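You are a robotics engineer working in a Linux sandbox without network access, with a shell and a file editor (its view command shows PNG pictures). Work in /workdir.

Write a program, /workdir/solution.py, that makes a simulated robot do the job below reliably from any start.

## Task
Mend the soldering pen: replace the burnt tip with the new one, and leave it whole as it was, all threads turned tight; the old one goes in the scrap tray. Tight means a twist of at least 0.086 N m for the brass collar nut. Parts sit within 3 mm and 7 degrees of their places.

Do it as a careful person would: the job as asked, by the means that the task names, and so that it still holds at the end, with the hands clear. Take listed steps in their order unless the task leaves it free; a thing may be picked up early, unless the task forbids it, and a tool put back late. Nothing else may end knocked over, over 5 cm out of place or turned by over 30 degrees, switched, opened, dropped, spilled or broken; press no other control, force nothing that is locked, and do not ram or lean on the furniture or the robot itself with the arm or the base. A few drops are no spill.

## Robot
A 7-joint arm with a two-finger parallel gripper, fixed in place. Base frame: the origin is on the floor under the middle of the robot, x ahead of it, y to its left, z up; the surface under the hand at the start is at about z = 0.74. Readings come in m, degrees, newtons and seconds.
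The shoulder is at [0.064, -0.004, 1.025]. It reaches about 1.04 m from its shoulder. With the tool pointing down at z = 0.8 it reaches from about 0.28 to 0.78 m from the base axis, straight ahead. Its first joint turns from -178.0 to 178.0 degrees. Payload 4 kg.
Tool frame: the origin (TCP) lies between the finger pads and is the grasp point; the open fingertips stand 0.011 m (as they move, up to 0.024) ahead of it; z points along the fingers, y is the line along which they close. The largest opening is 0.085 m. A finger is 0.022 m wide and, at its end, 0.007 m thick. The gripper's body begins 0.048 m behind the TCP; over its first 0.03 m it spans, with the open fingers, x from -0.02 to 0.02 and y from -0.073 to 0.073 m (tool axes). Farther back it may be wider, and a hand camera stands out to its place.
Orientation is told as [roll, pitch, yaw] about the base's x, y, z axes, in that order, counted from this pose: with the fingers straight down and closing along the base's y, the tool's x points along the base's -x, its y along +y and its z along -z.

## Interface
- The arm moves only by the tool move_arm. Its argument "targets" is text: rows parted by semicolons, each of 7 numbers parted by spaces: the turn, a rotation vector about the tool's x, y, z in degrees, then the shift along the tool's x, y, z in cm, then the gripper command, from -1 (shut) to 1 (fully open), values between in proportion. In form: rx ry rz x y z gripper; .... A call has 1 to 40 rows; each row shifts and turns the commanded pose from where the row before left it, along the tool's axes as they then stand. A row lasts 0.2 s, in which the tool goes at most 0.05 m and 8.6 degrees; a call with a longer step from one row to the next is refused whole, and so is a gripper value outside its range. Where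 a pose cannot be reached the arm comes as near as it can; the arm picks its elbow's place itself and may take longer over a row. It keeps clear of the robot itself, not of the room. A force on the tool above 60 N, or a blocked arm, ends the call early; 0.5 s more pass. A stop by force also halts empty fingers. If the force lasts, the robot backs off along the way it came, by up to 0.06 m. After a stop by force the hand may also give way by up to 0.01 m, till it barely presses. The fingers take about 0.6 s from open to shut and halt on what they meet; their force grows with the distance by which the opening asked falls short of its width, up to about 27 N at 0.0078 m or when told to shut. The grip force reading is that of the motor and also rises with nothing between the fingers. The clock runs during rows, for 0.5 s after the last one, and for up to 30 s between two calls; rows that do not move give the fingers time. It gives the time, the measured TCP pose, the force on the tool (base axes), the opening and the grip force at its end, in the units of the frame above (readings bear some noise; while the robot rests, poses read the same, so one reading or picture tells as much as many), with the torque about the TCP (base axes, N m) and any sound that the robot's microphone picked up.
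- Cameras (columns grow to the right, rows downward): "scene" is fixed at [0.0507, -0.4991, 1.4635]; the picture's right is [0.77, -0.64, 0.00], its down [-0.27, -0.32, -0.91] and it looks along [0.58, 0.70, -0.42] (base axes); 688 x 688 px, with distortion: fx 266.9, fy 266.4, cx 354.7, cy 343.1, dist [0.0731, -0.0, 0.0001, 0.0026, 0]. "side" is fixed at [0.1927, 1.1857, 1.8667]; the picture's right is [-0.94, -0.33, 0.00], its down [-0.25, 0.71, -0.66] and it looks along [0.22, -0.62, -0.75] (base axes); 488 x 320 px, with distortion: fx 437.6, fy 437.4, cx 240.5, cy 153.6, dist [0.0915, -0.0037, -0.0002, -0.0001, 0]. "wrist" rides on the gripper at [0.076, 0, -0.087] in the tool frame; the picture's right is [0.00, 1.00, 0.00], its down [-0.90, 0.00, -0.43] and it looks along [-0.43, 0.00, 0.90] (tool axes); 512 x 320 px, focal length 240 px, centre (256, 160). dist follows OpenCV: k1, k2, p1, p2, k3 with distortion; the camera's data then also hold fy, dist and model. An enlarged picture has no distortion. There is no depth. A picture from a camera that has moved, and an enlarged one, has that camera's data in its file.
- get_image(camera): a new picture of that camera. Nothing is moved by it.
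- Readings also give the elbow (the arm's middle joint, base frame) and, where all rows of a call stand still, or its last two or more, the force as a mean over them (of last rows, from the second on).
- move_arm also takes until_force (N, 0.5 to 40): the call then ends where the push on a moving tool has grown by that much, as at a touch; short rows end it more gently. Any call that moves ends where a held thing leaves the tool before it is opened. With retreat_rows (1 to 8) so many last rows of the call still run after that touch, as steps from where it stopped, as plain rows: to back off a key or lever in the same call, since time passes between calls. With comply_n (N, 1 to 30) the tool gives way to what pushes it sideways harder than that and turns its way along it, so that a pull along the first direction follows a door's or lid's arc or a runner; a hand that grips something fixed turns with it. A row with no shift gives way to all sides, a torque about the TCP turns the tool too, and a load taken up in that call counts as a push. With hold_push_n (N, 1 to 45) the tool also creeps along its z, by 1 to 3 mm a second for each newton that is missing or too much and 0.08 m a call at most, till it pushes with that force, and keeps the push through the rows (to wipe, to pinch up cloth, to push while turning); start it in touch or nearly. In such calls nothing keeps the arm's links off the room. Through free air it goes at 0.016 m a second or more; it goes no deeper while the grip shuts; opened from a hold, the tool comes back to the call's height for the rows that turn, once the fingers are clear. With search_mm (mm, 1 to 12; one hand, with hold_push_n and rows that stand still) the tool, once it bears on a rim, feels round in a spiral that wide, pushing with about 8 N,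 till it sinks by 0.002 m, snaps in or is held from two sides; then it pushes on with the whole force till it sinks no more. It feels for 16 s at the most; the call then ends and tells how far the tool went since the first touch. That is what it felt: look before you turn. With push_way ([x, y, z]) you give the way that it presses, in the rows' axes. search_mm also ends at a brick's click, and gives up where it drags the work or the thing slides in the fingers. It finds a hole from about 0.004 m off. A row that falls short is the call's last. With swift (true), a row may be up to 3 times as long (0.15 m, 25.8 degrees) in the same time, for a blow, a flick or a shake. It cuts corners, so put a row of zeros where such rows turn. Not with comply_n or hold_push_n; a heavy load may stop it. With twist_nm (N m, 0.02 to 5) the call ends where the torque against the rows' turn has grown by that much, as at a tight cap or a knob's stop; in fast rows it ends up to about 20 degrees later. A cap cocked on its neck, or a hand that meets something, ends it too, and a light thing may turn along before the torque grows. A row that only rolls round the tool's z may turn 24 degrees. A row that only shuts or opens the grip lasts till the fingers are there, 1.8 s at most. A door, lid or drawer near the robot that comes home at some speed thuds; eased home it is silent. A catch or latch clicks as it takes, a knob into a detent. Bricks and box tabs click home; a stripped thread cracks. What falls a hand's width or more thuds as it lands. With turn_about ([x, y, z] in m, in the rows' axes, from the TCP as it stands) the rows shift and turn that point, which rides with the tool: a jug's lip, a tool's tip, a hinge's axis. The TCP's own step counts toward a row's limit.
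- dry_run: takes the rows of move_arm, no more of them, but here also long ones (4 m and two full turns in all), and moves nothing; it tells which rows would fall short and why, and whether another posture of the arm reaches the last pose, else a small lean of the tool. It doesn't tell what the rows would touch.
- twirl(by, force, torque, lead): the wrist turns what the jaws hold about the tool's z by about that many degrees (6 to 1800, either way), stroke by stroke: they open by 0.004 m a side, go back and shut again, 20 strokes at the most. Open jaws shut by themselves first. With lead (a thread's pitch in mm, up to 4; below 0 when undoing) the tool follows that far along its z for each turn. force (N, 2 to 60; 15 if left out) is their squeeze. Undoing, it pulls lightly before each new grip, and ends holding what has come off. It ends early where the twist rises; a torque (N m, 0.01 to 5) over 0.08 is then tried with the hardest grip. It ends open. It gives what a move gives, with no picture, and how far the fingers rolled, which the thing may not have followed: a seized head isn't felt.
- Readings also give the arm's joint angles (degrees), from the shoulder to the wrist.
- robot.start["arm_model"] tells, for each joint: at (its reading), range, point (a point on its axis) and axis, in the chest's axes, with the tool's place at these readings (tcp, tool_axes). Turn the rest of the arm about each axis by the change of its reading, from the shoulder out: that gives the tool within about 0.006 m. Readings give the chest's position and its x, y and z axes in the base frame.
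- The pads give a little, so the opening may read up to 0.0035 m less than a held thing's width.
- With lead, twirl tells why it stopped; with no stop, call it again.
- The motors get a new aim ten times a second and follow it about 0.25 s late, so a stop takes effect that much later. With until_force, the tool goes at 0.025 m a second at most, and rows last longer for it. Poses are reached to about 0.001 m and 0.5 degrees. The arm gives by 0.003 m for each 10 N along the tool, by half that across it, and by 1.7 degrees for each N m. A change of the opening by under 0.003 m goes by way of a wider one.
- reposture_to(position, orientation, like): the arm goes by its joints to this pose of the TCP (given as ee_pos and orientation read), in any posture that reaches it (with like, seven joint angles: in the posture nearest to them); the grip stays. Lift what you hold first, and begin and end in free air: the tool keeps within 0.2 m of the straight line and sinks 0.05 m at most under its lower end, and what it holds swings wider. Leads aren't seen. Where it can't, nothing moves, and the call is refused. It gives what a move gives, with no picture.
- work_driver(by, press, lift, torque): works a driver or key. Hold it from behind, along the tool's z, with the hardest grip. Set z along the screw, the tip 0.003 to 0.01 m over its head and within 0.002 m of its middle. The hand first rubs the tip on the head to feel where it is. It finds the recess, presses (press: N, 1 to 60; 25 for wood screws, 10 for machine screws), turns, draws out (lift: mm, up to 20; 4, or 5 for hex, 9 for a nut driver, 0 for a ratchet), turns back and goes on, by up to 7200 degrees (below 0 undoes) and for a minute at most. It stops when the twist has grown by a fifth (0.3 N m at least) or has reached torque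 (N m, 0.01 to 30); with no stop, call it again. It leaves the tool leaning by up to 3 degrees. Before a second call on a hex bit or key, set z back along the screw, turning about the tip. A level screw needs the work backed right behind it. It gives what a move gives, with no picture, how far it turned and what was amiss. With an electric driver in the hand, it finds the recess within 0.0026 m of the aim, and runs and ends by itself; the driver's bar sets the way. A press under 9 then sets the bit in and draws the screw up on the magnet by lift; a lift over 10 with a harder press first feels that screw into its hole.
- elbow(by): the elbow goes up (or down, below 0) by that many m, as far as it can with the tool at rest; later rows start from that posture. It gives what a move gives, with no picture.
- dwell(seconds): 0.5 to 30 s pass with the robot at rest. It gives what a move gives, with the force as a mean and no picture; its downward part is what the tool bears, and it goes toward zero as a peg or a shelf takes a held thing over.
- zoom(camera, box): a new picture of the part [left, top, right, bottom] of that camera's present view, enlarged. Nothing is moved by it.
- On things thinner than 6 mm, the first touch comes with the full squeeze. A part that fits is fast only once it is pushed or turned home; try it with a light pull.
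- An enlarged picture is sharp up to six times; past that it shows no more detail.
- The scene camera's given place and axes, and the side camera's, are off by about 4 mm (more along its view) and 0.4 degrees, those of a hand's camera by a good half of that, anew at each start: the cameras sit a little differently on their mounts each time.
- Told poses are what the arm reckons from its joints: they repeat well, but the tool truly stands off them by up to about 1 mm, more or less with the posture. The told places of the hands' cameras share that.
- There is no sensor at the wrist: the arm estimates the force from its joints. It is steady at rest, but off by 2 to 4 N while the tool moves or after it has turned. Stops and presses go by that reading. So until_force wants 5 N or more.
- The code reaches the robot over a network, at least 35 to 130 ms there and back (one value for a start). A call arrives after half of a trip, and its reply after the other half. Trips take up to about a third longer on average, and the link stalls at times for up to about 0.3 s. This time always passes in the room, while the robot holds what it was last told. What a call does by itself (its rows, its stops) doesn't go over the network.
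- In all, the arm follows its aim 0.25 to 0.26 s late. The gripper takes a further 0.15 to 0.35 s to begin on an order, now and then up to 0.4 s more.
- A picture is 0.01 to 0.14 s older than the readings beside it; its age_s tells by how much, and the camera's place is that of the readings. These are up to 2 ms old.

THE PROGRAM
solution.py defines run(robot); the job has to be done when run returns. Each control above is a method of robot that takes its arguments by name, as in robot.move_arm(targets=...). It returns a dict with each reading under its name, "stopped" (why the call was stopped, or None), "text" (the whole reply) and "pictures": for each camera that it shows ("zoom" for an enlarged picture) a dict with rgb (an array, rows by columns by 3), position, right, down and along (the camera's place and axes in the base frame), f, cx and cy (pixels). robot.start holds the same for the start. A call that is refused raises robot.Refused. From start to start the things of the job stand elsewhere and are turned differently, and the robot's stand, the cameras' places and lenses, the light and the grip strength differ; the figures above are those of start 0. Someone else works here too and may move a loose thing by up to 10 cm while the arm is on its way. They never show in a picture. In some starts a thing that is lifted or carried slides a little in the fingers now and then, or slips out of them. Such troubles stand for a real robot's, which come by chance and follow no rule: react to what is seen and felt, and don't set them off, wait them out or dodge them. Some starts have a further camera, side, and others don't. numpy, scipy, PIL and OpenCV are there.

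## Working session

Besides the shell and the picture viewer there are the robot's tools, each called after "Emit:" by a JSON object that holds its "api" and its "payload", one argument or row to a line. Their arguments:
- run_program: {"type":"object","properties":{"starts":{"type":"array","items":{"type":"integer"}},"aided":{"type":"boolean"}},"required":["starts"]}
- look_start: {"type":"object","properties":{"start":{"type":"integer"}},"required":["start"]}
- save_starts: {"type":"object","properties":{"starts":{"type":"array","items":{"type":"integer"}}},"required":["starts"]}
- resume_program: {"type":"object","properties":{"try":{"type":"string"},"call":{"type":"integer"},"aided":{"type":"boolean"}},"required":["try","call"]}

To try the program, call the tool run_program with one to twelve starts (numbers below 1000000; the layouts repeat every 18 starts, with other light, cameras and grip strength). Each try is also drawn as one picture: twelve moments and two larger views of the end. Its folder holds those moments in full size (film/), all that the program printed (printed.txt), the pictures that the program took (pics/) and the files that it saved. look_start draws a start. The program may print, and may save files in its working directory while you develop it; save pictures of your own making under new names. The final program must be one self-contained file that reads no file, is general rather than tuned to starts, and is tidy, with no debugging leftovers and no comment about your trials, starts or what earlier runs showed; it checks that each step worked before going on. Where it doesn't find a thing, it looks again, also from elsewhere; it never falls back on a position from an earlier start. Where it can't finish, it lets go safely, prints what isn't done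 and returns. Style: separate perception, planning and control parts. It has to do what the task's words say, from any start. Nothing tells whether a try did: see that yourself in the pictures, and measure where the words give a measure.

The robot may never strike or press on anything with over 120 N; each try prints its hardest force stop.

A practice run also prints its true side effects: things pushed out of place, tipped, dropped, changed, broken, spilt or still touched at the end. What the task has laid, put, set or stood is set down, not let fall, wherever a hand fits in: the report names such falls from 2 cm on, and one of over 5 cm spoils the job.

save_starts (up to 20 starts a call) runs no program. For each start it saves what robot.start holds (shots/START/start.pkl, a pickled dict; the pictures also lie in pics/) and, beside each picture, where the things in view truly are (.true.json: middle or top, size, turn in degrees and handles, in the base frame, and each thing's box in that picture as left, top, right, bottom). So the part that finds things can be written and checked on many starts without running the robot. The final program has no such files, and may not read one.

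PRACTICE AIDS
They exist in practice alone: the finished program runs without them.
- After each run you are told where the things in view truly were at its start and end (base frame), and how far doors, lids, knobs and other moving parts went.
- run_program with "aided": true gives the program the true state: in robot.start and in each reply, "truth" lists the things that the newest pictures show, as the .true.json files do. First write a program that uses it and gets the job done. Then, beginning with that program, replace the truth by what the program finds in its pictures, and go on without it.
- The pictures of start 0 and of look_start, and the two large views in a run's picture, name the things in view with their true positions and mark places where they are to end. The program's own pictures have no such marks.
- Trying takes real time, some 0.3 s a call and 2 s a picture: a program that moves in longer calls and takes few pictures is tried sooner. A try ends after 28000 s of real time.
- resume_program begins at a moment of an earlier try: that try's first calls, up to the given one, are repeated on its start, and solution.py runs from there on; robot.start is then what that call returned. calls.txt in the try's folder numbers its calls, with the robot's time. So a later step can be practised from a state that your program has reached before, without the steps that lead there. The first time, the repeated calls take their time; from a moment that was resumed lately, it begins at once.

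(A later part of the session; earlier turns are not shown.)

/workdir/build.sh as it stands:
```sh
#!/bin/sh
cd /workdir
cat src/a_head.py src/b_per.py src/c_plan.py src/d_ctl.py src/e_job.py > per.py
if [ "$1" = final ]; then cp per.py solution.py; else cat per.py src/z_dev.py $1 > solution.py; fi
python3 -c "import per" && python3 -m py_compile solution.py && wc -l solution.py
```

Emit:
{"api": "run_program", "payload": {
  "starts": [2,3,4,5,8,9,10,11,12,13,14,15],
  "aided": true
}}

```text
start 2: the program ran to its end; ended at 218 s after 146 calls; force stops 0; side effects: none; picture: runs/024_start2/film.png
truly, at the start (base frame, m): new tip middle [0.504, 0.52, 0.772], turned -109.0 degrees; steel barrel middle [0.55, 0.4, 0.902], turned -90.0 degrees; brass collar nut middle [0.55, 0.4, 0.875], turned -90.0 degrees; burnt tip middle [0.55, 0.4, 0.922], turned -90.0 degrees; scrap top [0.513, 0.235, 0.744], turned -126.0 degrees
truly, at the end (base frame, m): new tip middle [0.504, 0.52, 0.772], turned -109.0 degrees; steel barrel middle [0.505, 0.425, 0.766], turned 45.0 degrees; brass collar nut middle [0.506, 0.425, 0.746], turned 179.0 degrees; burnt tip middle [0.551, 0.4, 0.922], turned -103.0 degrees; scrap top [0.513, 0.235, 0.744], turned -126.0 degrees; scrap tray middle [0.513, 0.235, 0.749], turned -126.0 degrees; blue patch plug middle [0.432, 0.084, 0.746], turned 0.0 degrees
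mode bar_mid
INJECTED bar_mid [0.5072 0.4248 1.01  ] 0.0061
Setback while trying to take off the barrel: the barrel is not in the fingers.
Setback while trying to take off the barrel: the barrel stands too near the pen for the hand.
Setback while trying to take off the barrel: the barrel stands too near the pen for the hand.
Setback while trying to take off the barrel: the barrel stands too near the pen for the hand.
Setback while trying to take off the barrel: the barrel stands too near the pen for the hand.
Not done: take off the barrel; put the burnt tip in the scrap tray; fit the new tip; put the barrel back; tighten the collar nut
end t 217.6 calls 146

start 3: the program ran to its end; ended at 545 s after 427 calls; force stops 0; side effects: none; picture: runs/024_start3/film.png
truly, at the start (base frame, m): new tip middle [0.382, 0.323, 0.772], turned -67.0 degrees; steel barrel middle [0.5, 0.25, 0.902], turned -90.0 degrees; brass collar nut middle [0.5, 0.25, 0.875], turned -90.0 degrees; scrap top [0.476, 0.098, 0.744], turned -99.0 degrees
truly, at the end (base frame, m): new tip middle [0.441, 0.287, 0.762], turned -84.0 degrees; steel barrel middle [0.401, 0.235, 0.766], turned 60.0 degrees; brass collar nut middle [0.402, 0.235, 0.746], turned 133.0 degrees; burnt tip middle [0.47, 0.106, 0.748], turned -123.0 degrees; scrap top [0.477, 0.099, 0.744], turned -99.0 degrees; red patch plug middle [0.476, -0.063, 0.746], turned 0.0 degrees; blue patch plug middle [0.382, -0.066, 0.746], turned 0.0 degrees; scrap tray middle [0.477, 0.099, 0.749], turned -99.0 degrees; yellow patch plug middle [0.335, -0.076, 0.746], turned 0.0 degrees; black patch plug middle [0.523, -0.213, 0.746], turned 0.0 degrees; white patch plug middle [0.429, -0.216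, 0.744], turned 0.0 degrees; red patch lead middle [0.476, -0.235, 0.743]; blue patch lead middle [0.382, -0.235, 0.743]
mode new_mid
Setback while trying to take off the barrel: the part slipped out of the fingers.
INJECTED new_mid [0.4402 0.2866 1.0095] 0.0
Setback while trying to fit the new tip: the new tip is not in the fingers.
Setback while trying to fit the new tip: the new tip no longer stands where it was seen.
Setback while trying to fit the new tip: the new tip no longer stands where it was seen.
Setback while trying to fit the new tip: the new tip no longer stands where it was seen.
Setback while trying to fit the new tip: the new tip no longer stands where it was seen.
Not done: fit the new tip; put the barrel back; tighten the collar nut
end t 545.2 calls 427

start 4: the program ran to its end; ended at 384 s after 292 calls; force stops 0; side effects: none; picture: runs/024_start4/film.png
truly, at the start (base frame, m): new tip middle [0.352, 0.4, 0.772], turned -80.0 degrees; steel barrel middle [0.45, 0.3, 0.902], turned -90.0 degrees; brass collar nut middle [0.45, 0.3, 0.875], turned -90.0 degrees; burnt tip middle [0.45, 0.3, 0.922], turned -90.0 degrees; scrap top [0.369, 0.194, 0.744], turned -107.0 degrees; wooden tip rest middle [0.421, 0.411, 0.751], turned -80.0 degrees; scrap tray middle [0.369, 0.194, 0.749], turned -107.0 degrees
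truly, at the end (base frame, m): new tip middle [0.45, 0.3, 0.922], turned -95.0 degrees; steel barrel middle [0.436, 0.064, 0.766], turned 8.0 degrees; brass collar nut middle [0.435, 0.064, 0.746], turned 114.0 degrees; burnt tip middle [0.359, 0.199, 0.748], turned -96.0 degrees; scrap top [0.369, 0.194, 0.744], turned -107.0 degrees; scrap tray middle [0.369, 0.194, 0.749], turned -107.0 degrees; wooden tip rest middle [0.421, 0.411, 0.751], turned -80.0 degrees; blue patch plug middle [0.332, -0.016, 0.746], turned 0.0 degrees; red patch plug middle [0.426, -0.013, 0.746], turned 0.0 degrees; yellow patch plug middle [0.285, -0.026, 0.746], turned 0.0 degrees
mode bar_back
INJECTED bar_back [0.4342 0.0648 0.8257] 0.006
Setback while trying to put the barrel back: the barrel is not in the fingers.
Setback while trying to put the barrel back: the barrel stands too near the pen for the hand.
Setback while trying to put the barrel back: the barrel stands too near the pen for the hand.
Setback while trying to put the barrel back: the barrel was not found.
Setback while trying to put the barrel back: the barrel stands too near the pen for the hand.
Not done: put the barrel back; tighten the collar nut
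end t 384.2 calls 292

start 5: the program ran to its end; ended at 513 s after 354 calls; force stops 0; side effects: none; picture: runs/024_start5/film.png
truly, at the start (base frame, m): new tip middle [0.34, 0.476, 0.772], turned -119.0 degrees; steel barrel middle [0.45, 0.3, 0.902], turned -90.0 degrees; brass collar nut middle [0.45, 0.3, 0.875], turned -90.0 degrees; burnt tip middle [0.45, 0.3, 0.922], turned -90.0 degrees; scrap top [0.396, 0.116, 0.744], turned -57.0 degrees; wooden tip rest middle [0.401, 0.442, 0.751], turned -119.0 degrees
truly, at the end (base frame, m): new tip middle [0.45, 0.3, 0.922], turned -121.0 degrees; steel barrel middle [0.45, 0.299, 0.902], turned -70.0 degrees; brass collar nut middle [0.45, 0.3, 0.875], turned -14.0 degrees; burnt tip middle [0.389, 0.117, 0.748], turned -111.0 degrees; scrap top [0.396, 0.117, 0.744], turned -57.0 degrees; scrap tray middle [0.396, 0.117, 0.749], turned -57.0 degrees; wooden tip rest middle [0.401, 0.442, 0.751], turned -118.0 degrees; blue patch plug middle [0.332, -0.016, 0.746], turned 0.0 degrees; red patch plug middle [0.426, -0.013, 0.746], turned 0.0 degrees
mode new_up
INJECTED new_up [0.3393 0.4759 0.823 ] 0.0
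Setback while trying to fit the new tip: the new tip is not in the fingers.
end t 512.8 calls 354

start 8: the program ran to its end; ended at 505 s after 434 calls; force stops 0; side effects: it tip on the floor; picture: runs/024_start8/film.png
truly, at the start (base frame, m): new tip middle [0.38, 0.578, 0.772], turned -111.0 degrees; steel barrel middle [0.5, 0.4, 0.902], turned -90.0 degrees; brass collar nut middle [0.5, 0.4, 0.875], turned -90.0 degrees; scrap top [0.494, 0.228, 0.744], turned -75.0 degrees
truly, at the end (base frame, m): new tip middle [-0.187, 0.416, 0.004], turned 67.0 degrees; steel barrel middle [0.422, 0.338, 0.766], turned 29.0 degrees; brass collar nut middle [0.422, 0.339, 0.746], turned 146.0 degrees; burnt tip middle [0.491, 0.234, 0.748], turned -110.0 degrees; scrap top [0.494, 0.228, 0.744], turned -75.0 degrees; yellow patch plug middle [0.335, 0.074, 0.746], turned 0.0 degrees; blue patch plug middle [0.382, 0.084, 0.746], turned 0.0 degrees; scrap tray middle [0.494, 0.228, 0.749], turned -75.0 degrees
mode bar_park
INJECTED bar_park [0.4221 0.3369 0.8205] 0.0055
Setback while trying to fit the new tip: the part slipped out of the fingers.
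Setback while trying to fit the new tip: the new tip was not found.
Setback while trying to fit the new tip: the new tip was not found.
Setback while trying to fit the new tip: the new tip was not found.
Setback while trying to fit the new tip: the new tip was not found.
Not done: fit the new tip; put the barrel back; tighten the collar nut
end t 505.4 calls 434

start 9: the program ran to its end; ended at 464 s after 327 calls; force stops 0; side effects: none; picture: runs/024_start9/film.png
truly, at the start (base frame, m): new tip middle [0.312, 0.514, 0.772], turned -77.0 degrees; steel barrel middle [0.4, 0.4, 0.902], turned -90.0 degrees; brass collar nut middle [0.4, 0.4, 0.875], turned -90.0 degrees; scrap top [0.287, 0.291, 0.744], turned -77.0 degrees; scrap tray middle [0.287, 0.291, 0.749], turned -77.0 degrees
truly, at the end (base frame, m): new tip middle [0.401, 0.4, 0.922], turned -112.0 degrees; steel barrel middle [0.401, 0.4, 0.902], turned -61.0 degrees; brass collar nut middle [0.4, 0.4, 0.875], turned 10.0 degrees; burnt tip middle [0.28, 0.284, 0.748], turned -73.0 degrees; scrap top [0.287, 0.291, 0.744], turned -77.0 degrees; scrap tray middle [0.287, 0.291, 0.749], turned -77.0 degrees; wooden tip rest middle [0.381, 0.53, 0.751], turned -77.0 degrees; blue patch plug middle [0.282, 0.084, 0.746], turned 0.0 degrees; red patch plug middle [0.376, 0.087, 0.746], turned 0.0 degrees; yellow patch plug middle [0.235, 0.074, 0.746], turned 0.0 degrees; tip leaflet middle [0.667, 0.38, 0.873], turned -83.0 degrees
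mode new_pen
INJECTED new_pen [0.4001 0.3995 0.9802] 0.0
end t 463.8 calls 327

start 10: the program ran to its end; ended at 466 s after 321 calls; force stops 0; side effects: none; picture: runs/024_start10/film.png
truly, at the start (base frame, m): new tip middle [0.375, 0.536, 0.772], turned -79.0 degrees; steel barrel middle [0.45, 0.4, 0.902], turned -90.0 degrees; brass collar nut middle [0.45, 0.4, 0.875], turned -90.0 degrees; scrap top [0.348, 0.272, 0.744], turned -90.0 degrees; scrap tray middle [0.348, 0.272, 0.749], turned -90.0 degrees; blue patch plug middle [0.332, 0.084, 0.746], turned 0.0 degrees; yellow patch plug middle [0.285, 0.074, 0.746], turned 0.0 degrees
truly, at the end (base frame, m): new tip middle [0.45, 0.4, 0.922], turned -92.0 degrees; steel barrel middle [0.451, 0.4, 0.902], turned -63.0 degrees; brass collar nut middle [0.45, 0.4, 0.875], turned 13.0 degrees; burnt tip middle [0.34, 0.272, 0.748], turned -85.0 degrees; scrap top [0.349, 0.273, 0.744], turned -90.0 degrees; scrap tray middle [0.349, 0.273, 0.749], turned -90.0 degrees; blue patch plug middle [0.332, 0.084, 0.746], turned 0.0 degrees; tip leaflet middle [0.693, 0.359, 0.873], turned -92.0 degrees; wooden tip rest middle [0.443, 0.55, 0.751], turned -79.0 degrees; red patch plug middle [0.426, 0.087, 0.746], turned 0.0 degrees; yellow patch plug middle [0.285, 0.074, 0.746], turned 0.0 degrees
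mode bar_pen
INJECTED bar_pen [0.4502 0.3995 1.0257] 0.0061
end t 466.2 calls 321

start 11: the program ran to its end; ended at 495 s after 332 calls; force stops 0; side effects: it burnt was dropped, not set down; picture: runs/024_start11/film.png
truly, at the start (base frame, m): new tip middle [0.441, 0.479, 0.772], turned -100.0 degrees; steel barrel middle [0.6, 0.35, 0.902], turned -90.0 degrees; brass collar nut middle [0.6, 0.35, 0.875], turned -90.0 degrees; scrap top [0.584, 0.224, 0.744], turned -127.0 degrees
truly, at the end (base frame, m): new tip middle [0.6, 0.35, 0.922], turned -118.0 degrees; steel barrel middle [0.6, 0.35, 0.902], turned -74.0 degrees; brass collar nut middle [0.6, 0.35, 0.875], turned 114.0 degrees; burnt tip middle [0.59, 0.288, 0.762], turned -35.0 degrees; scrap top [0.584, 0.224, 0.744], turned -127.0 degrees; scrap tray middle [0.584, 0.224, 0.749], turned -127.0 degrees; wooden tip rest middle [0.51, 0.466, 0.751], turned -100.0 degrees; blue patch plug middle [0.482, 0.034, 0.746], turned 0.0 degrees; yellow patch plug middle [0.435, 0.024, 0.746], turned 0.0 degrees; tip leaflet middle [0.825, 0.348, 0.873], turned -89.0 degrees; red patch plug middle [0.576, 0.037, 0.746], turned 0.0 degrees
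mode old_mid
INJECTED old_mid [0.5912 0.2874 1.01  ] 0.0
Setback while trying to put the burnt tip in the scrap tray: the burnt tip is not in the fingers.
end t 495.0 calls 332

start 12: the program ran to its end; ended at 477 s after 327 calls; force stops 0; side effects: it burnt was dropped, not set down; picture: runs/024_start12/film.png
truly, at the start (base frame, m): new tip middle [0.396, 0.461, 0.772], turned -87.0 degrees; steel barrel middle [0.45, 0.3, 0.902], turned -90.0 degrees; brass collar nut middle [0.45, 0.3, 0.875], turned -90.0 degrees; burnt tip middle [0.45, 0.3, 0.922], turned -90.0 degrees; scrap top [0.439, 0.167, 0.744], turned -68.0 degrees
truly, at the end (base frame, m): new tip middle [0.45, 0.3, 0.922], turned -105.0 degrees; steel barrel middle [0.45, 0.3, 0.902], turned -73.0 degrees; brass collar nut middle [0.45, 0.3, 0.875], turned 98.0 degrees; burnt tip middle [0.598, 0.285, 0.744], turned -21.0 degrees; scrap top [0.439, 0.167, 0.744], turned -68.0 degrees; scrap tray middle [0.439, 0.167, 0.749], turned -68.0 degrees; wooden tip rest middle [0.466, 0.464, 0.751], turned -87.0 degrees; blue patch plug middle [0.332, -0.016, 0.746], turned 0.0 degrees; tip leaflet middle [0.709, 0.261, 0.873], turned -97.0 degrees; red patch plug middle [0.426, -0.013, 0.746], turned 0.0 degrees
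mode old_up
INJECTED old_up [0.4501 0.3004 0.9809] 0.0
Setback while trying to put the burnt tip in the scrap tray: the burnt tip is not in the fingers.
end t 477.3 calls 327

start 13: the program ran to its end; ended at 515 s after 352 calls; force stops 0; side effects: none; picture: runs/024_start13/film.png
truly, at the start (base frame, m): new tip middle [0.326, 0.449, 0.772], turned -97.0 degrees; steel barrel middle [0.45, 0.3, 0.902], turned -90.0 degrees; brass collar nut middle [0.45, 0.3, 0.875], turned -90.0 degrees; burnt tip middle [0.45, 0.3, 0.922], turned -90.0 degrees; scrap top [0.352, 0.212, 0.744], turned -78.0 degrees; blue patch plug middle [0.332, -0.016, 0.746], turned 0.0 degrees; red patch plug middle [0.426, -0.013, 0.746], turned 0.0 degrees
truly, at the end (base frame, m): new tip middle [0.45, 0.3, 0.922], turned -117.0 degrees; steel barrel middle [0.45, 0.3, 0.902], turned -72.0 degrees; brass collar nut middle [0.45, 0.3, 0.875], turned 81.0 degrees; burnt tip middle [0.34, 0.214, 0.748], turned -100.0 degrees; scrap top [0.352, 0.212, 0.744], turned -78.0 degrees; scrap tray middle [0.352, 0.212, 0.749], turned -78.0 degrees; wooden tip rest middle [0.395, 0.44, 0.751], turned -97.0 degrees; blue patch plug middle [0.332, -0.016, 0.746], turned 0.0 degrees; red patch plug middle [0.426, -0.013, 0.746], turned 0.0 degrees
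mode tray
Setback while trying to put the barrel back: the barrel slid down in the fingers.
end t 515.1 calls 352

start 14: the program ran to its end; ended at 486 s after 332 calls; force stops 0; side effects: it burnt was dropped, not set down; picture: runs/024_start14/film.png
truly, at the start (base frame, m): new tip middle [0.429, 0.544, 0.772], turned -103.0 degrees; steel barrel middle [0.55, 0.4, 0.902], turned -90.0 degrees; brass collar nut middle [0.55, 0.4, 0.875], turned -90.0 degrees; scrap top [0.466, 0.292, 0.744], turned -124.0 degrees; scrap tray middle [0.466, 0.292, 0.749], turned -124.0 degrees
truly, at the end (base frame, m): new tip middle [0.55, 0.4, 0.922], turned -124.0 degrees; steel barrel middle [0.55, 0.4, 0.902], turned -70.0 degrees; brass collar nut middle [0.55, 0.4, 0.875], turned -100.0 degrees; burnt tip middle [0.468, 0.286, 0.748], turned -68.0 degrees; scrap top [0.466, 0.292, 0.744], turned -124.0 degrees; scrap tray middle [0.466, 0.292, 0.749], turned -124.0 degrees; wooden tip rest middle [0.497, 0.528, 0.751], turned -103.0 degrees; blue patch plug middle [0.432, 0.084, 0.746], turned 0.0 degrees; tip leaflet middle [0.773, 0.37, 0.873], turned -96.0 degrees; red patch plug middle [0.526, 0.087, 0.746], turned 0.0 degrees; yellow patch plug middle [0.385, 0.074, 0.746], turned 0.0 degrees
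mode old_tray
INJECTED old_tray [0.4817 0.2912 0.8957] 0.0
Setback while trying to put the burnt tip in the scrap tray: the burnt tip is not in the fingers.
end t 486.1 calls 332

start 15: the program ran to its end; ended at 480 s after 329 calls; force stops 0; side effects: none; picture: runs/024_start15/film.png
truly, at the start (base frame, m): new tip middle [0.347, 0.499, 0.772], turned -81.0 degrees; steel barrel middle [0.45, 0.4, 0.902], turned -90.0 degrees; brass collar nut middle [0.45, 0.4, 0.875], turned -90.0 degrees; burnt tip middle [0.45, 0.4, 0.922], turned -90.0 degrees; scrap top [0.458, 0.283, 0.744], turned -70.0 degrees; blue patch plug middle [0.332, 0.084, 0.746], turned 0.0 degrees; yellow patch plug middle [0.285, 0.074, 0.746], turned 0.0 degrees; red patch plug middle [0.426, 0.087, 0.746], turned 0.0 degrees
truly, at the end (base frame, m): new tip middle [0.45, 0.4, 0.922], turned -95.0 degrees; steel barrel middle [0.45, 0.399, 0.902], turned -63.0 degrees; brass collar nut middle [0.45, 0.4, 0.875], turned 52.0 degrees; burnt tip middle [0.446, 0.285, 0.748], turned -104.0 degrees; scrap top [0.457, 0.283, 0.744], turned -70.0 degrees; scrap tray middle [0.457, 0.283, 0.749], turned -70.0 degrees; wooden tip rest middle [0.416, 0.51, 0.751], turned -81.0 degrees; blue patch plug middle [0.332, 0.084, 0.746], turned 0.0 degrees; red patch plug middle [0.426, 0.087, 0.746], turned 0.0 degrees; tip leaflet middle [0.694, 0.397, 0.873], turned -86.0 degrees; yellow patch plug middle [0.285, 0.074, 0.746], turned 0.0 degrees
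mode moved
end t 480.1 calls 329
```

```bash
cd /workdir && grep -n '' runs/024_start8/log.txt | sed -n '/## take new/,+32p' | cut -c1-330
```

```text
243:## take new tip Place(foot=array([0.3803, 0.5774, 0.7494]), depth=0.012, yaw=np.float64(18.662713754076584)) 
244:168 move 254.4 [0.3795, 0.5775, 0.828] [-0.1, -0.2, 18.5] F [-0.4, 0.4, 0.2] 0.19 w 0.0336 0.0 [-18, 17, 129]    
245:169 move 255.4 [0.3807, 0.5769, 0.7954] [-0.1, -0.2, 18.5] F [-0.7, 0.3, 0.1] 0.16 w 0.0336 0.0 [-17, 16, 130]    
246:170 move 256.8 [0.3806, 0.5778, 0.7758] [-0.1, -0.2, 18.5] F [2.0, -0.1, 0.2] 0.2 w 0.0336 0.0 [-17, 17, 129] 12   
247:## grip new tip 
248:171 move 258.1 [0.3806, 0.5779, 0.7758] [-0.1, -0.2, 18.5] F [1.3, 0.2, -0.2] 0.19 w 0.008 40.8 [-17, 17, 129]     | new ([0.38, 0.578, 0.773], -111.0, 0)
249:## work_free 
250:172 move 259.7 [0.3804, 0.5774, 0.7913] [-0.1, -0.2, 18.5] F [0.1, -0.4, -1.1] -0.2 w 0.008 41.3 [-17, 16, 130] 6    | new ([0.38, 0.578, 0.788], -111.0, 0)
251:173 move 261.9 [0.3799, 0.5775, 0.8233] [-0.1, -0.2, 18.5] F [0.8, 0.7, -0.1] 0.01 w 0.008 40.8 [-17, 16, 130] 12    | new ([0.379, 0.578, 0.82], -111.0, 0)
252:## hang 
253:174 dwel 262.9 [0.3799, 0.5773, 0.8229] [-0.1, -0.2, 18.5] F [1.3, 0.5, 0.9] 0.01 w 0.008 40.5 [-17, 16, 130]    
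254:175 zoom [157, 149, 352, 271] 
255:   > measure_hang ((0.02646100389199783), (0.6287501928787511))
256:## put Place(foot=array([0.5   , 0.3995, 0.8994]), depth=0.019, yaw=np.float64(0.6243818249680828)) 
257:## bring Place(foot=array([0.5   , 0.3995, 0.8994]), depth=0.019, yaw=np.float64(0.6243818249680828)) 
258:176 move 268.6 [0.4441, 0.4836, 1.0199] [-0.1, -0.1, 7.5] F [0.8, -0.7, 1.7] 0.05 w 0.0 33.0 [-18, 14, 130]  stopped in row 25: the held thing left the tool; the command {'heard': 'thud, thud, thud, thud'}  | new ([-0.147, 0.395, 0.019], -120.0, 99)
259:!! bring Slipped('the part slipped out of the fingers')
260:!! put Slipped('the part slipped out of the fingers')
261:!! fit Slipped('the part slipped out of the fingers')
262:## free_hand 
263:177 move 270.0 [0.4429, 0.4842, 1.0197] [0.0, 0.1, 7.6] F [0.5, 0.4, 0.6] 0.02 w 0.034 0.1 [-18, 14, 130]     | new ([-0.187, 0.416, 0.004], 67.0, 90)
264:## fit new tip 
265:## locate new tip 
266:178 move 272.0 [0.374, 0.4722, 0.9996] [-0.1, 0.1, 13.6] F [-0.4, -0.6, -0.2] 0.06 w 0.034 0.0 [-21, 14, 129]    
267:## search new tip [0.4441 0.4836 1.0199] 
268:179 get_image  
269:   > find_board Board(centre=([0.4442, 0.5504, 0.7494]), angle=158, score=(0.9344108500100439))
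270:## sight new tip 0.025 
271:180 dwel 273.3 [0.374, 0.4723, 0.9993] [-0.1, 0.1, 13.6] F [-0.7, -1.1, -0.5] 0.08 w 0.034 0.0 [-21, 14, 129]    
272:181 zoom [285, 102, 373, 157] 
273:   > locate_upright (([0.3523, 0.5864, 0.7494]), (0.1772851411537319))
274:182 dwel 274.7 [0.374, 0.4723, 0.9994] [-0.1, 0.1, 13.6] F [-0.7, -1.3, -0.8] 0.06 w 0.034 0.1 [-21, 14, 129]    
275:183 zoom [225, 172, 310, 226] 
```

```bash
cd /workdir && grep -n '' runs/024_start3/log.txt | sed -n '/## take barrel/,+14p' | head -18| cut -c1-330; echo; grep -n '' runs/024_start12/log.txt | sed -n '/!! come_over_tray/,+50p;/!! scrap_old/,+50p' | head -40 | cut -c1-250
```

```text
135:## take barrel Place(foot=array([0.4998, 0.25  , 0.8759]), depth=0.07600000000000001, yaw=np.float64(-101.4272129121608)) 
136:108 move 182.3 [0.5001, 0.2496, 0.9613] [-0.2, -0.1, -101.5] F [0.3, 1.6, -0.9] 0.27 w 0.0344 0.0 [5, -3, 51]    
137:109 move 183.3 [0.4998, 0.2501, 0.9348] [-0.2, -0.1, -101.4] F [-0.2, 1.7, -1.5] 0.3 w 0.0344 0.1 [4, -3, 51]    
138:110 move 184.9 [0.4999, 0.2504, 0.9143] [-0.2, 0.4, -101.4] F [0.2, 0.7, -0.7] 0.05 w 0.0344 0.1 [4, -3, 52] 12   
139:## grip barrel 
140:111 move 187.0 [0.5, 0.25, 0.9144] [0.2, 0.4, -101.4] F [0.3, 0.2, -0.8] 0.0 w 0.0112 11.8 [4, -3, 52]     | bar ([0.5, 0.25, 0.902], -89.0, 0)
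141:112 move 188.0 [0.5, 0.2501, 0.9144] [0.2, 0.4, -101.4] F [0.3, 0.1, -0.9] -0.02 w 0.0184 0.0 [4, -3, 52]    
142:113 move 189.0 [0.4994, 0.2501, 0.9145] [0.1, 0.4, -123.4] F [-0.7, -0.3, 0.6] -0.06 w 0.0184 0.0 [9, -6, 32]    
143:114 move 190.2 [0.4997, 0.2504, 0.9139] [0.1, 0.4, -123.5] F [-0.5, -0.1, 0.8] 0.07 w 0.0112 11.1 [9, -6, 32]     | bar ([0.5, 0.25, 0.902], -90.0, 0)
144:## work_free 
145:115 move 191.8 [0.4996, 0.2504, 0.9203] [0.1, 0.5, -123.4] F [0.7, -0.2, -0.3] 0.06 w 0.0104 12.0 [11, -7, 33] 6 stopped in row 5: the force on the tool changed by as much a   | bar ([0.5, 0.251, 0.905], -101.0, 0) | nut ([0.5, 0.25, 0.881], 55.0, 0) | old ([0.5, 0.25, 0.922], -90.0, 1)
146:116 move 192.6 [0.4996, 0.2501, 0.9212] [0.1, 0.4, -123.4] F [0.7, -0.2, -0.5] -0.01 w 0.0104 11.4 [11, -7, 33]     | bar ([0.5, 0.251, 0.906], -101.0, 0)
147:117 move 193.6 [0.4997, 0.2499, 0.922] [0.3, 0.3, -98.4] F [-0.1, -0.7, -1.0] -0.17 w 0.0104 12.6 [4, -3, 54]     | bar ([0.5, 0.25, 0.907], -76.0, 0)
148:118 move 194.8 [0.4998, 0.25, 0.9233] [0.3, 0.4, -98.6] F [0.5, 0.1, -0.5] 0.0 w 0.0104 11.7 [4, -3, 54] 6 stopped in row 3: the force on the tool changed by as much a  
149:119 move 195.6 [0.4996, 0.2498, 0.9241] [0.2, 0.3, -98.6] F [0.3, 0.0, -0.5] -0.01 w 0.0104 12.4 [4, -3, 54]     | bar ([0.5, 0.25, 0.908], -76.0, 0)
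174:## take barrel Place(foot=array([0.4998, 0.25  , 0.8759]), depth=0.07600000000000001, yaw=np.float64(-101.4272129121608)) 
175:132 move 210.8 [0.5003, 0.2508, 0.9599] [-0.1, -0.1, -101.7] F [-0.1, 0.5, -1.6] 0.33 w 0.0344 0.0 [2, -1, 50]    
176:133 move 211.8 [0.4999, 0.2491, 0.9346] [-0.1, -0.1, -101.6] F [1.2, 0.4, -0.4] 0.22 w 0.0344 0.1 [2, -1, 50]    

220:!! scrap_old_tip Slipped('the burnt tip is not in the fingers')
221:## free_hand 
222:157 move 237.2 [0.4535, 0.1629, 0.8944] [0.0, -0.2, -17.2] F [2.0, -0.4, 0.2] 0.08 w 0.0341 0.2 [0, 0, 140]    
223:## scrap_old_tip 
224:## search burnt tip in the tray [0.4396 0.1673 0.7579] 
225:158 get_image  
226:   > find_board Board(centre=([0.4396, 0.1674, 0.7579]), angle=22, score=(0.9642528880959681))
227:   > find_scrapped_tip None
228:159 move 239.9 [0.4393, 0.168, 1.0706] [0.1, -0.2, -17.2] F [1.5, -0.2, -0.8] -0.1 w 0.0341 0.0 [0, 0, 139]    
229:160 get_image  
230:   > find_board Board(centre=([0.4397, 0.1671, 0.7579]), angle=22, score=(0.9449695291000296))
231:   > find_scrapped_tip None
232:161 move 242.7 [0.3861, 0.3081, 1.0702] [-0.2, -0.2, 0.5] F [1.0, -1.5, -0.4] -0.14 w 0.0341 0.0 [-6, 2, 135]    
233:162 get_image  
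234:   > find_board Board(centre=([0.4389, 0.1695, 0.7579]), angle=22, score=(0.9532901834601719))
235:   > find_scrapped_tip [0.4515 0.2261 0.7439]
236:## fit new tip 
237:## locate new tip 
238:163 move 245.3 [0.397, 0.4559, 0.9997] [-0.2, 0.0, 10.9] F [2.1, -1.6, 0.0] -0.02 w 0.0341 0.0 [-9, 5, 134]    
239:## search new tip [0.4663 0.464  0.7499] 
240:164 get_image  
241:   > find_board Board(centre=([0.4662, 0.4649, 0.7499]), angle=3, score=(0.9355868365122152))
242:## sight new tip 0.025 
243:165 dwel 246.6 [0.3971, 0.4557, 0.9998] [-0.2, 0.0, 10.9] F [2.7, -1.7, -0.4] -0.04 w 0.0341 0.0 [-9, 5, 134]    
244:166 zoom [213, 81, 304, 138] 
245:   > locate_upright (([0.3964, 0.4615, 0.7499]), (0.5915556600912967))
246:   > clear_yaw 11.344467475230708
247:167 move 249.4 [0.3974, 0.4627, 0.8503] [-0.1, 0.0, 10.9] F [2.1, -1.4, -0.8] -0.01 w 0.0341 0.1 [-8, 7, 132]    
248:## sight new tip 0.012 
249:168 dwel 250.5 [0.3971, 0.4624, 0.8502] [-0.1, 0.0, 10.9] F [1.4, -2.1, -0.6] -0.05 w 0.0341 0.0 [-8, 7, 132]    
250:169 zoom [186, 114, 318, 197] 
251:   > locate_upright (([0.3958, 0.4612, 0.7499]), (0.7385927287394097))
252:170 move 251.4 [0.3968, 0.4618, 0.8301] [-0.1, 0.0, 10.9] F [1.2, -3.0, 0.0] -0.12 w 0.0341 0.1 [-8, 7, 132]    
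253:## sight new tip 0.002 
254:171 dwel 252.6 [0.3968, 0.4618, 0.8299] [-0.2, 0.0, 10.9] F [1.1, -2.6, -0.6] -0.07 w 0.0341 0.2 [-8, 7, 132]    
255:172 zoom [190, 129, 314, 206] 
256:   > locate_upright (([0.3957, 0.4613, 0.7499]), (0.7475686306157748))
257:## take new tip Place(foot=array([0.3957, 0.4613, 0.7499]), depth=0.012, yaw=np.float64(11.344467475230708)) 
258:173 move 253.5 [0.3968, 0.4618, 0.83] [-0.1, 0.0, 10.9] F [0.9, -2.6, -0.7] -0.07 w 0.0341 0.1 [-8, 7, 132]    
259:174 move 254.5 [0.3964, 0.4611, 0.7961] [-0.2, 0.0, 11.4] F [1.4, -1.9, -1.0] 0.07 w 0.0341 0.1 [-8, 8, 132]    
```

```bash
cd /workdir && grep -n '' runs/024_start4/log.txt | sed -n '/!! fit/,+40p' | head -42| cut -c1-170; echo; grep -n '' runs/024_start3/log.txt | sed -n '/!! fit/,+50p' | head -50 | cut -c1-170
```

```text
331:!! fit Slipped('the barrel is not in the fingers')
332:## free_hand 
333:217 move 308.2 [0.4491, 0.2698, 1.0258] [0.1, 0.1, -94.5] F [1.2, -1.4, 1.7] 0.07 w 0.034 0.1 [-7, 3, 48]    
334:## fit barrel 
335:## locate barrel 
336:218 move 312.1 [0.3803, 0.2783, 1.0008] [0.0, -0.3, -1.9] F [1.7, 0.7, -0.6] 0.01 w 0.034 0.0 [-29, 11, 127]    
337:## search barrel [0.4491 0.2698 1.0257] 
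338:219 get_image  
339:   > find_brass_spots []
340:## sight barrel 0.025 
341:220 dwel 313.2 [0.3804, 0.2783, 1.0006] [0.0, -0.3, -2.0] F [1.8, 0.5, -0.8] 0.02 w 0.034 0.1 [-29, 11, 127]    
342:221 zoom [209, 127, 294, 180] 
343:   > locate_upright (([0.4403, 0.2683, 0.7398]), (0.36086632984269434))
344:222 move 315.4 [0.4499, 0.2691, 1.0704] [0.1, 0.0, -7.2] F [1.9, -0.1, -1.2] 0.07 w 0.034 0.1 [-25, 10, 130]    
345:223 get_image  
346:   > find_brass_spots [[0.4551 0.3038 0.7398]]
347:## sight barrel 0.025 
348:224 dwel 316.5 [0.4498, 0.2691, 1.0705] [0.1, 0.0, -7.2] F [2.1, -0.1, -1.5] 0.09 w 0.034 0.1 [-25, 10, 130]    
349:225 zoom [213, 70, 298, 124] 
350:   > locate_upright (([0.4487, 0.2698, 0.7398]), (0.5100962000940232))
351:226 dwel 317.7 [0.4498, 0.2692, 1.0704] [0.1, 0.0, -7.2] F [2.0, -0.1, -1.3] 0.08 w 0.034 0.0 [-25, 10, 130]    
352:227 zoom [234, 71, 319, 125] 
353:   > locate_upright (([0.4756, 0.3031, 0.7398]), (0.3283705756079963))
354:228 move 320.2 [0.3731, 0.3978, 1.0704] [0.0, 0.1, 8.6] F [2.9, -0.5, 0.6] 0.05 w 0.034 0.2 [-30, 14, 126]    
355:229 get_image  
356:   > find_brass_spots []
357:## sight barrel 0.025 
358:230 dwel 321.3 [0.373, 0.3979, 1.0704] [0.0, 0.1, 8.6] F [2.7, -0.3, 0.7] 0.04 w 0.034 0.1 [-30, 14, 126]    
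359:231 zoom [132, 104, 217, 158] 
360:   > locate_upright (([0.4624, 0.2721, 0.7398]), (0.34725972890270307))
361:232 move 325.1 [0.5265, 0.1404, 1.071] [-0.1, -0.1, -23.3] F [1.5, -0.3, 1.3] 0.03 w 0.034 0.1 [-21, 9, 133]    
362:233 get_image  
363:   > find_brass_spots [[0.4591 0.3138 0.7398]  [0.5071 0.4058 0.7398]]
364:## sight barrel 0.025 
365:234 dwel 326.2 [0.5265, 0.1403, 1.0706] [-0.1, 0.0, -23.2] F [1.7, -0.5, 1.7] 0.08 w 0.034 0.1 [-21, 9, 133]    
366:235 zoom [276, 0, 363, 54] 
367:   > locate_upright (([0.4465, 0.2656, 0.7398]), (0.42587889548040914))
368:236 dwel 327.4 [0.5265, 0.1403, 1.0706] [-0.1, -0.1, -23.2] F [1.8, -0.4, 1.7] 0.0 w 0.034 0.1 [-21, 9, 133]    
369:237 zoom [309, 0, 396, 55] 
370:   > locate_upright (([0.4562, 0.3097, 0.7398]), (0.8962336648376703))
371:!! locate Setback('the barrel stands too near the pen for the hand')
372:!! fit Setback('the barrel stands too near the pen for the hand')

308:!! fit Slipped('the new tip is not in the fingers')
309:## free_hand 
310:206 move 313.1 [0.4744, 0.266, 0.9799] [0.2, 0.0, -11.5] F [0.0, -0.2, -0.2] -0.02 w 0.034 0.0 [-25, 13, 125]    
311:## fit new tip 
312:## locate new tip 
313:207 move 315.2 [0.4046, 0.2766, 0.9987] [0.1, -0.1, -3.8] F [0.9, -1.0, -0.1] 0.08 w 0.034 0.0 [-29, 12, 127]    
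314:## search new tip [0.4744 0.266  0.9798] 
315:208 get_image  
316:   > find_board Board(centre=([0.4458, 0.3499, 0.7499]), angle=23, score=(0.951188855271679))
317:## sight new tip 0.025 
318:209 dwel 316.5 [0.4049, 0.2766, 0.9992] [0.2, -0.1, -3.8] F [1.3, -0.9, -0.4] 0.05 w 0.034 0.1 [-29, 12, 127]    
319:210 zoom [242, 58, 336, 117] 
320:   > locate_upright (([0.3778, 0.3188, 0.7499]), (0.1907611581186052))
321:211 dwel 318.1 [0.4049, 0.2767, 0.9992] [0.1, -0.1, -3.8] F [1.4, -0.9, -0.4] 0.07 w 0.034 0.0 [-29, 12, 127]    
322:212 zoom [283, 146, 369, 200] 
323:   > locate_upright (([0.4862, 0.3921, 0.7499]), (0.08907290958485103))
324:213 dwel 319.5 [0.4049, 0.2767, 0.9992] [0.1, -0.1, -3.8] F [1.5, -0.7, -0.3] 0.12 w 0.034 0.0 [-29, 12, 127]    
325:214 zoom [208, 127, 293, 180] 
326:   > locate_upright (([0.4989, 0.2486, 0.7399]), (0.29857344862664764))
327:215 move 321.9 [0.4743, 0.2658, 1.0694] [0.1, 0.0, -8.8] F [-0.2, 1.1, -0.1] -0.16 w 0.034 0.1 [-27, 12, 129]    
328:216 get_image  
329:   > find_board Board(centre=([0.4465, 0.3501, 0.7499]), angle=23, score=(0.9543863263754728))
330:## sight new tip 0.025 
331:217 dwel 323.2 [0.4741, 0.2658, 1.0695] [0.1, 0.0, -8.7] F [-0.3, 1.1, 0.1] -0.17 w 0.034 0.1 [-27, 12, 129]    
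332:218 zoom [242, 0, 327, 53] 
333:   > locate_upright (([0.3839, 0.3189, 0.7499]), (0.2950778087670475))
334:219 dwel 324.6 [0.4741, 0.2658, 1.0694] [0.1, 0.0, -8.7] F [-0.2, 1.1, 0.1] -0.15 w 0.034 0.2 [-27, 12, 129]    
335:220 zoom [283, 83, 369, 137] 
336:   > locate_upright (([0.5271, 0.3558, 0.7499]), (0.26397639238919823))
337:221 dwel 326.0 [0.4741, 0.2658, 1.0694] [0.1, 0.0, -8.7] F [-0.2, 1.1, 0.2] -0.13 w 0.034 0.1 [-27, 12, 129]    
338:222 zoom [212, 70, 298, 124] 
339:   > locate_upright (([0.4931, 0.2417, 0.7399]), (0.4002579590566979))
340:223 move 328.9 [0.4013, 0.3973, 1.0695] [-0.1, 0.1, 6.9] F [-0.7, 0.6, -0.1] -0.04 w 0.034 0.1 [-32, 17, 126]    
341:224 get_image  
342:   > find_board Board(centre=([0.4463, 0.3505, 0.7499]), angle=23, score=(0.9498755178555112))
343:## sight new tip 0.025 
344:225 dwel 330.2 [0.4015, 0.397, 1.0696] [-0.1, 0.0, 6.8] F [-0.7, 0.7, -0.3] -0.07 w 0.034 0.1 [-32, 17, 126]    
345:226 zoom [167, 53, 252, 106] 
346:   > locate_upright (([0.3782, 0.3283, 0.7499]), (0.26143573898594197))
347:227 dwel 331.7 [0.4015, 0.397, 1.0696] [-0.1, 0.0, 6.9] F [-0.5, 0.7, -0.3] -0.05 w 0.034 0.1 [-32, 17, 126]    
348:228 zoom [195, 132, 280, 185] 
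349:   > locate_upright (([0.5029, 0.3551, 0.7499]), (0.08485968168587334))
350:229 dwel 333.1 [0.4015, 0.397, 1.0696] [-0.1, 0.0, 6.8] F [-0.6, 0.6, -0.2] -0.06 w 0.034 0.1 [-32, 17, 126]    
351:230 zoom [133, 103, 218, 157] 
352:   > locate_upright (([0.4877, 0.2438, 0.7399]), (0.26493529699552265))
353:231 move 336.9 [0.5483, 0.1349, 1.0689] [0.2, 0.0, -23.9] F [-0.7, 0.1, -0.6] 0.02 w 0.034 0.0 [-22, 10, 133]    
354:232 get_image  
355:   > find_board Board(centre=([0.6551, 0.5033, 0.7499]), angle=0, score=(0.7568369550358826))
356:## sight new tip 0.025 
357:233 dwel 338.2 [0.5482, 0.135, 1.0691] [0.2, -0.1, -23.9] F [-0.9, 0.3, -0.5] 0.06 w 0.034 0.1 [-22, 10, 133]    
```

```bash
cd /workdir && ./build.sh
```

```text
1169 solution.py
```

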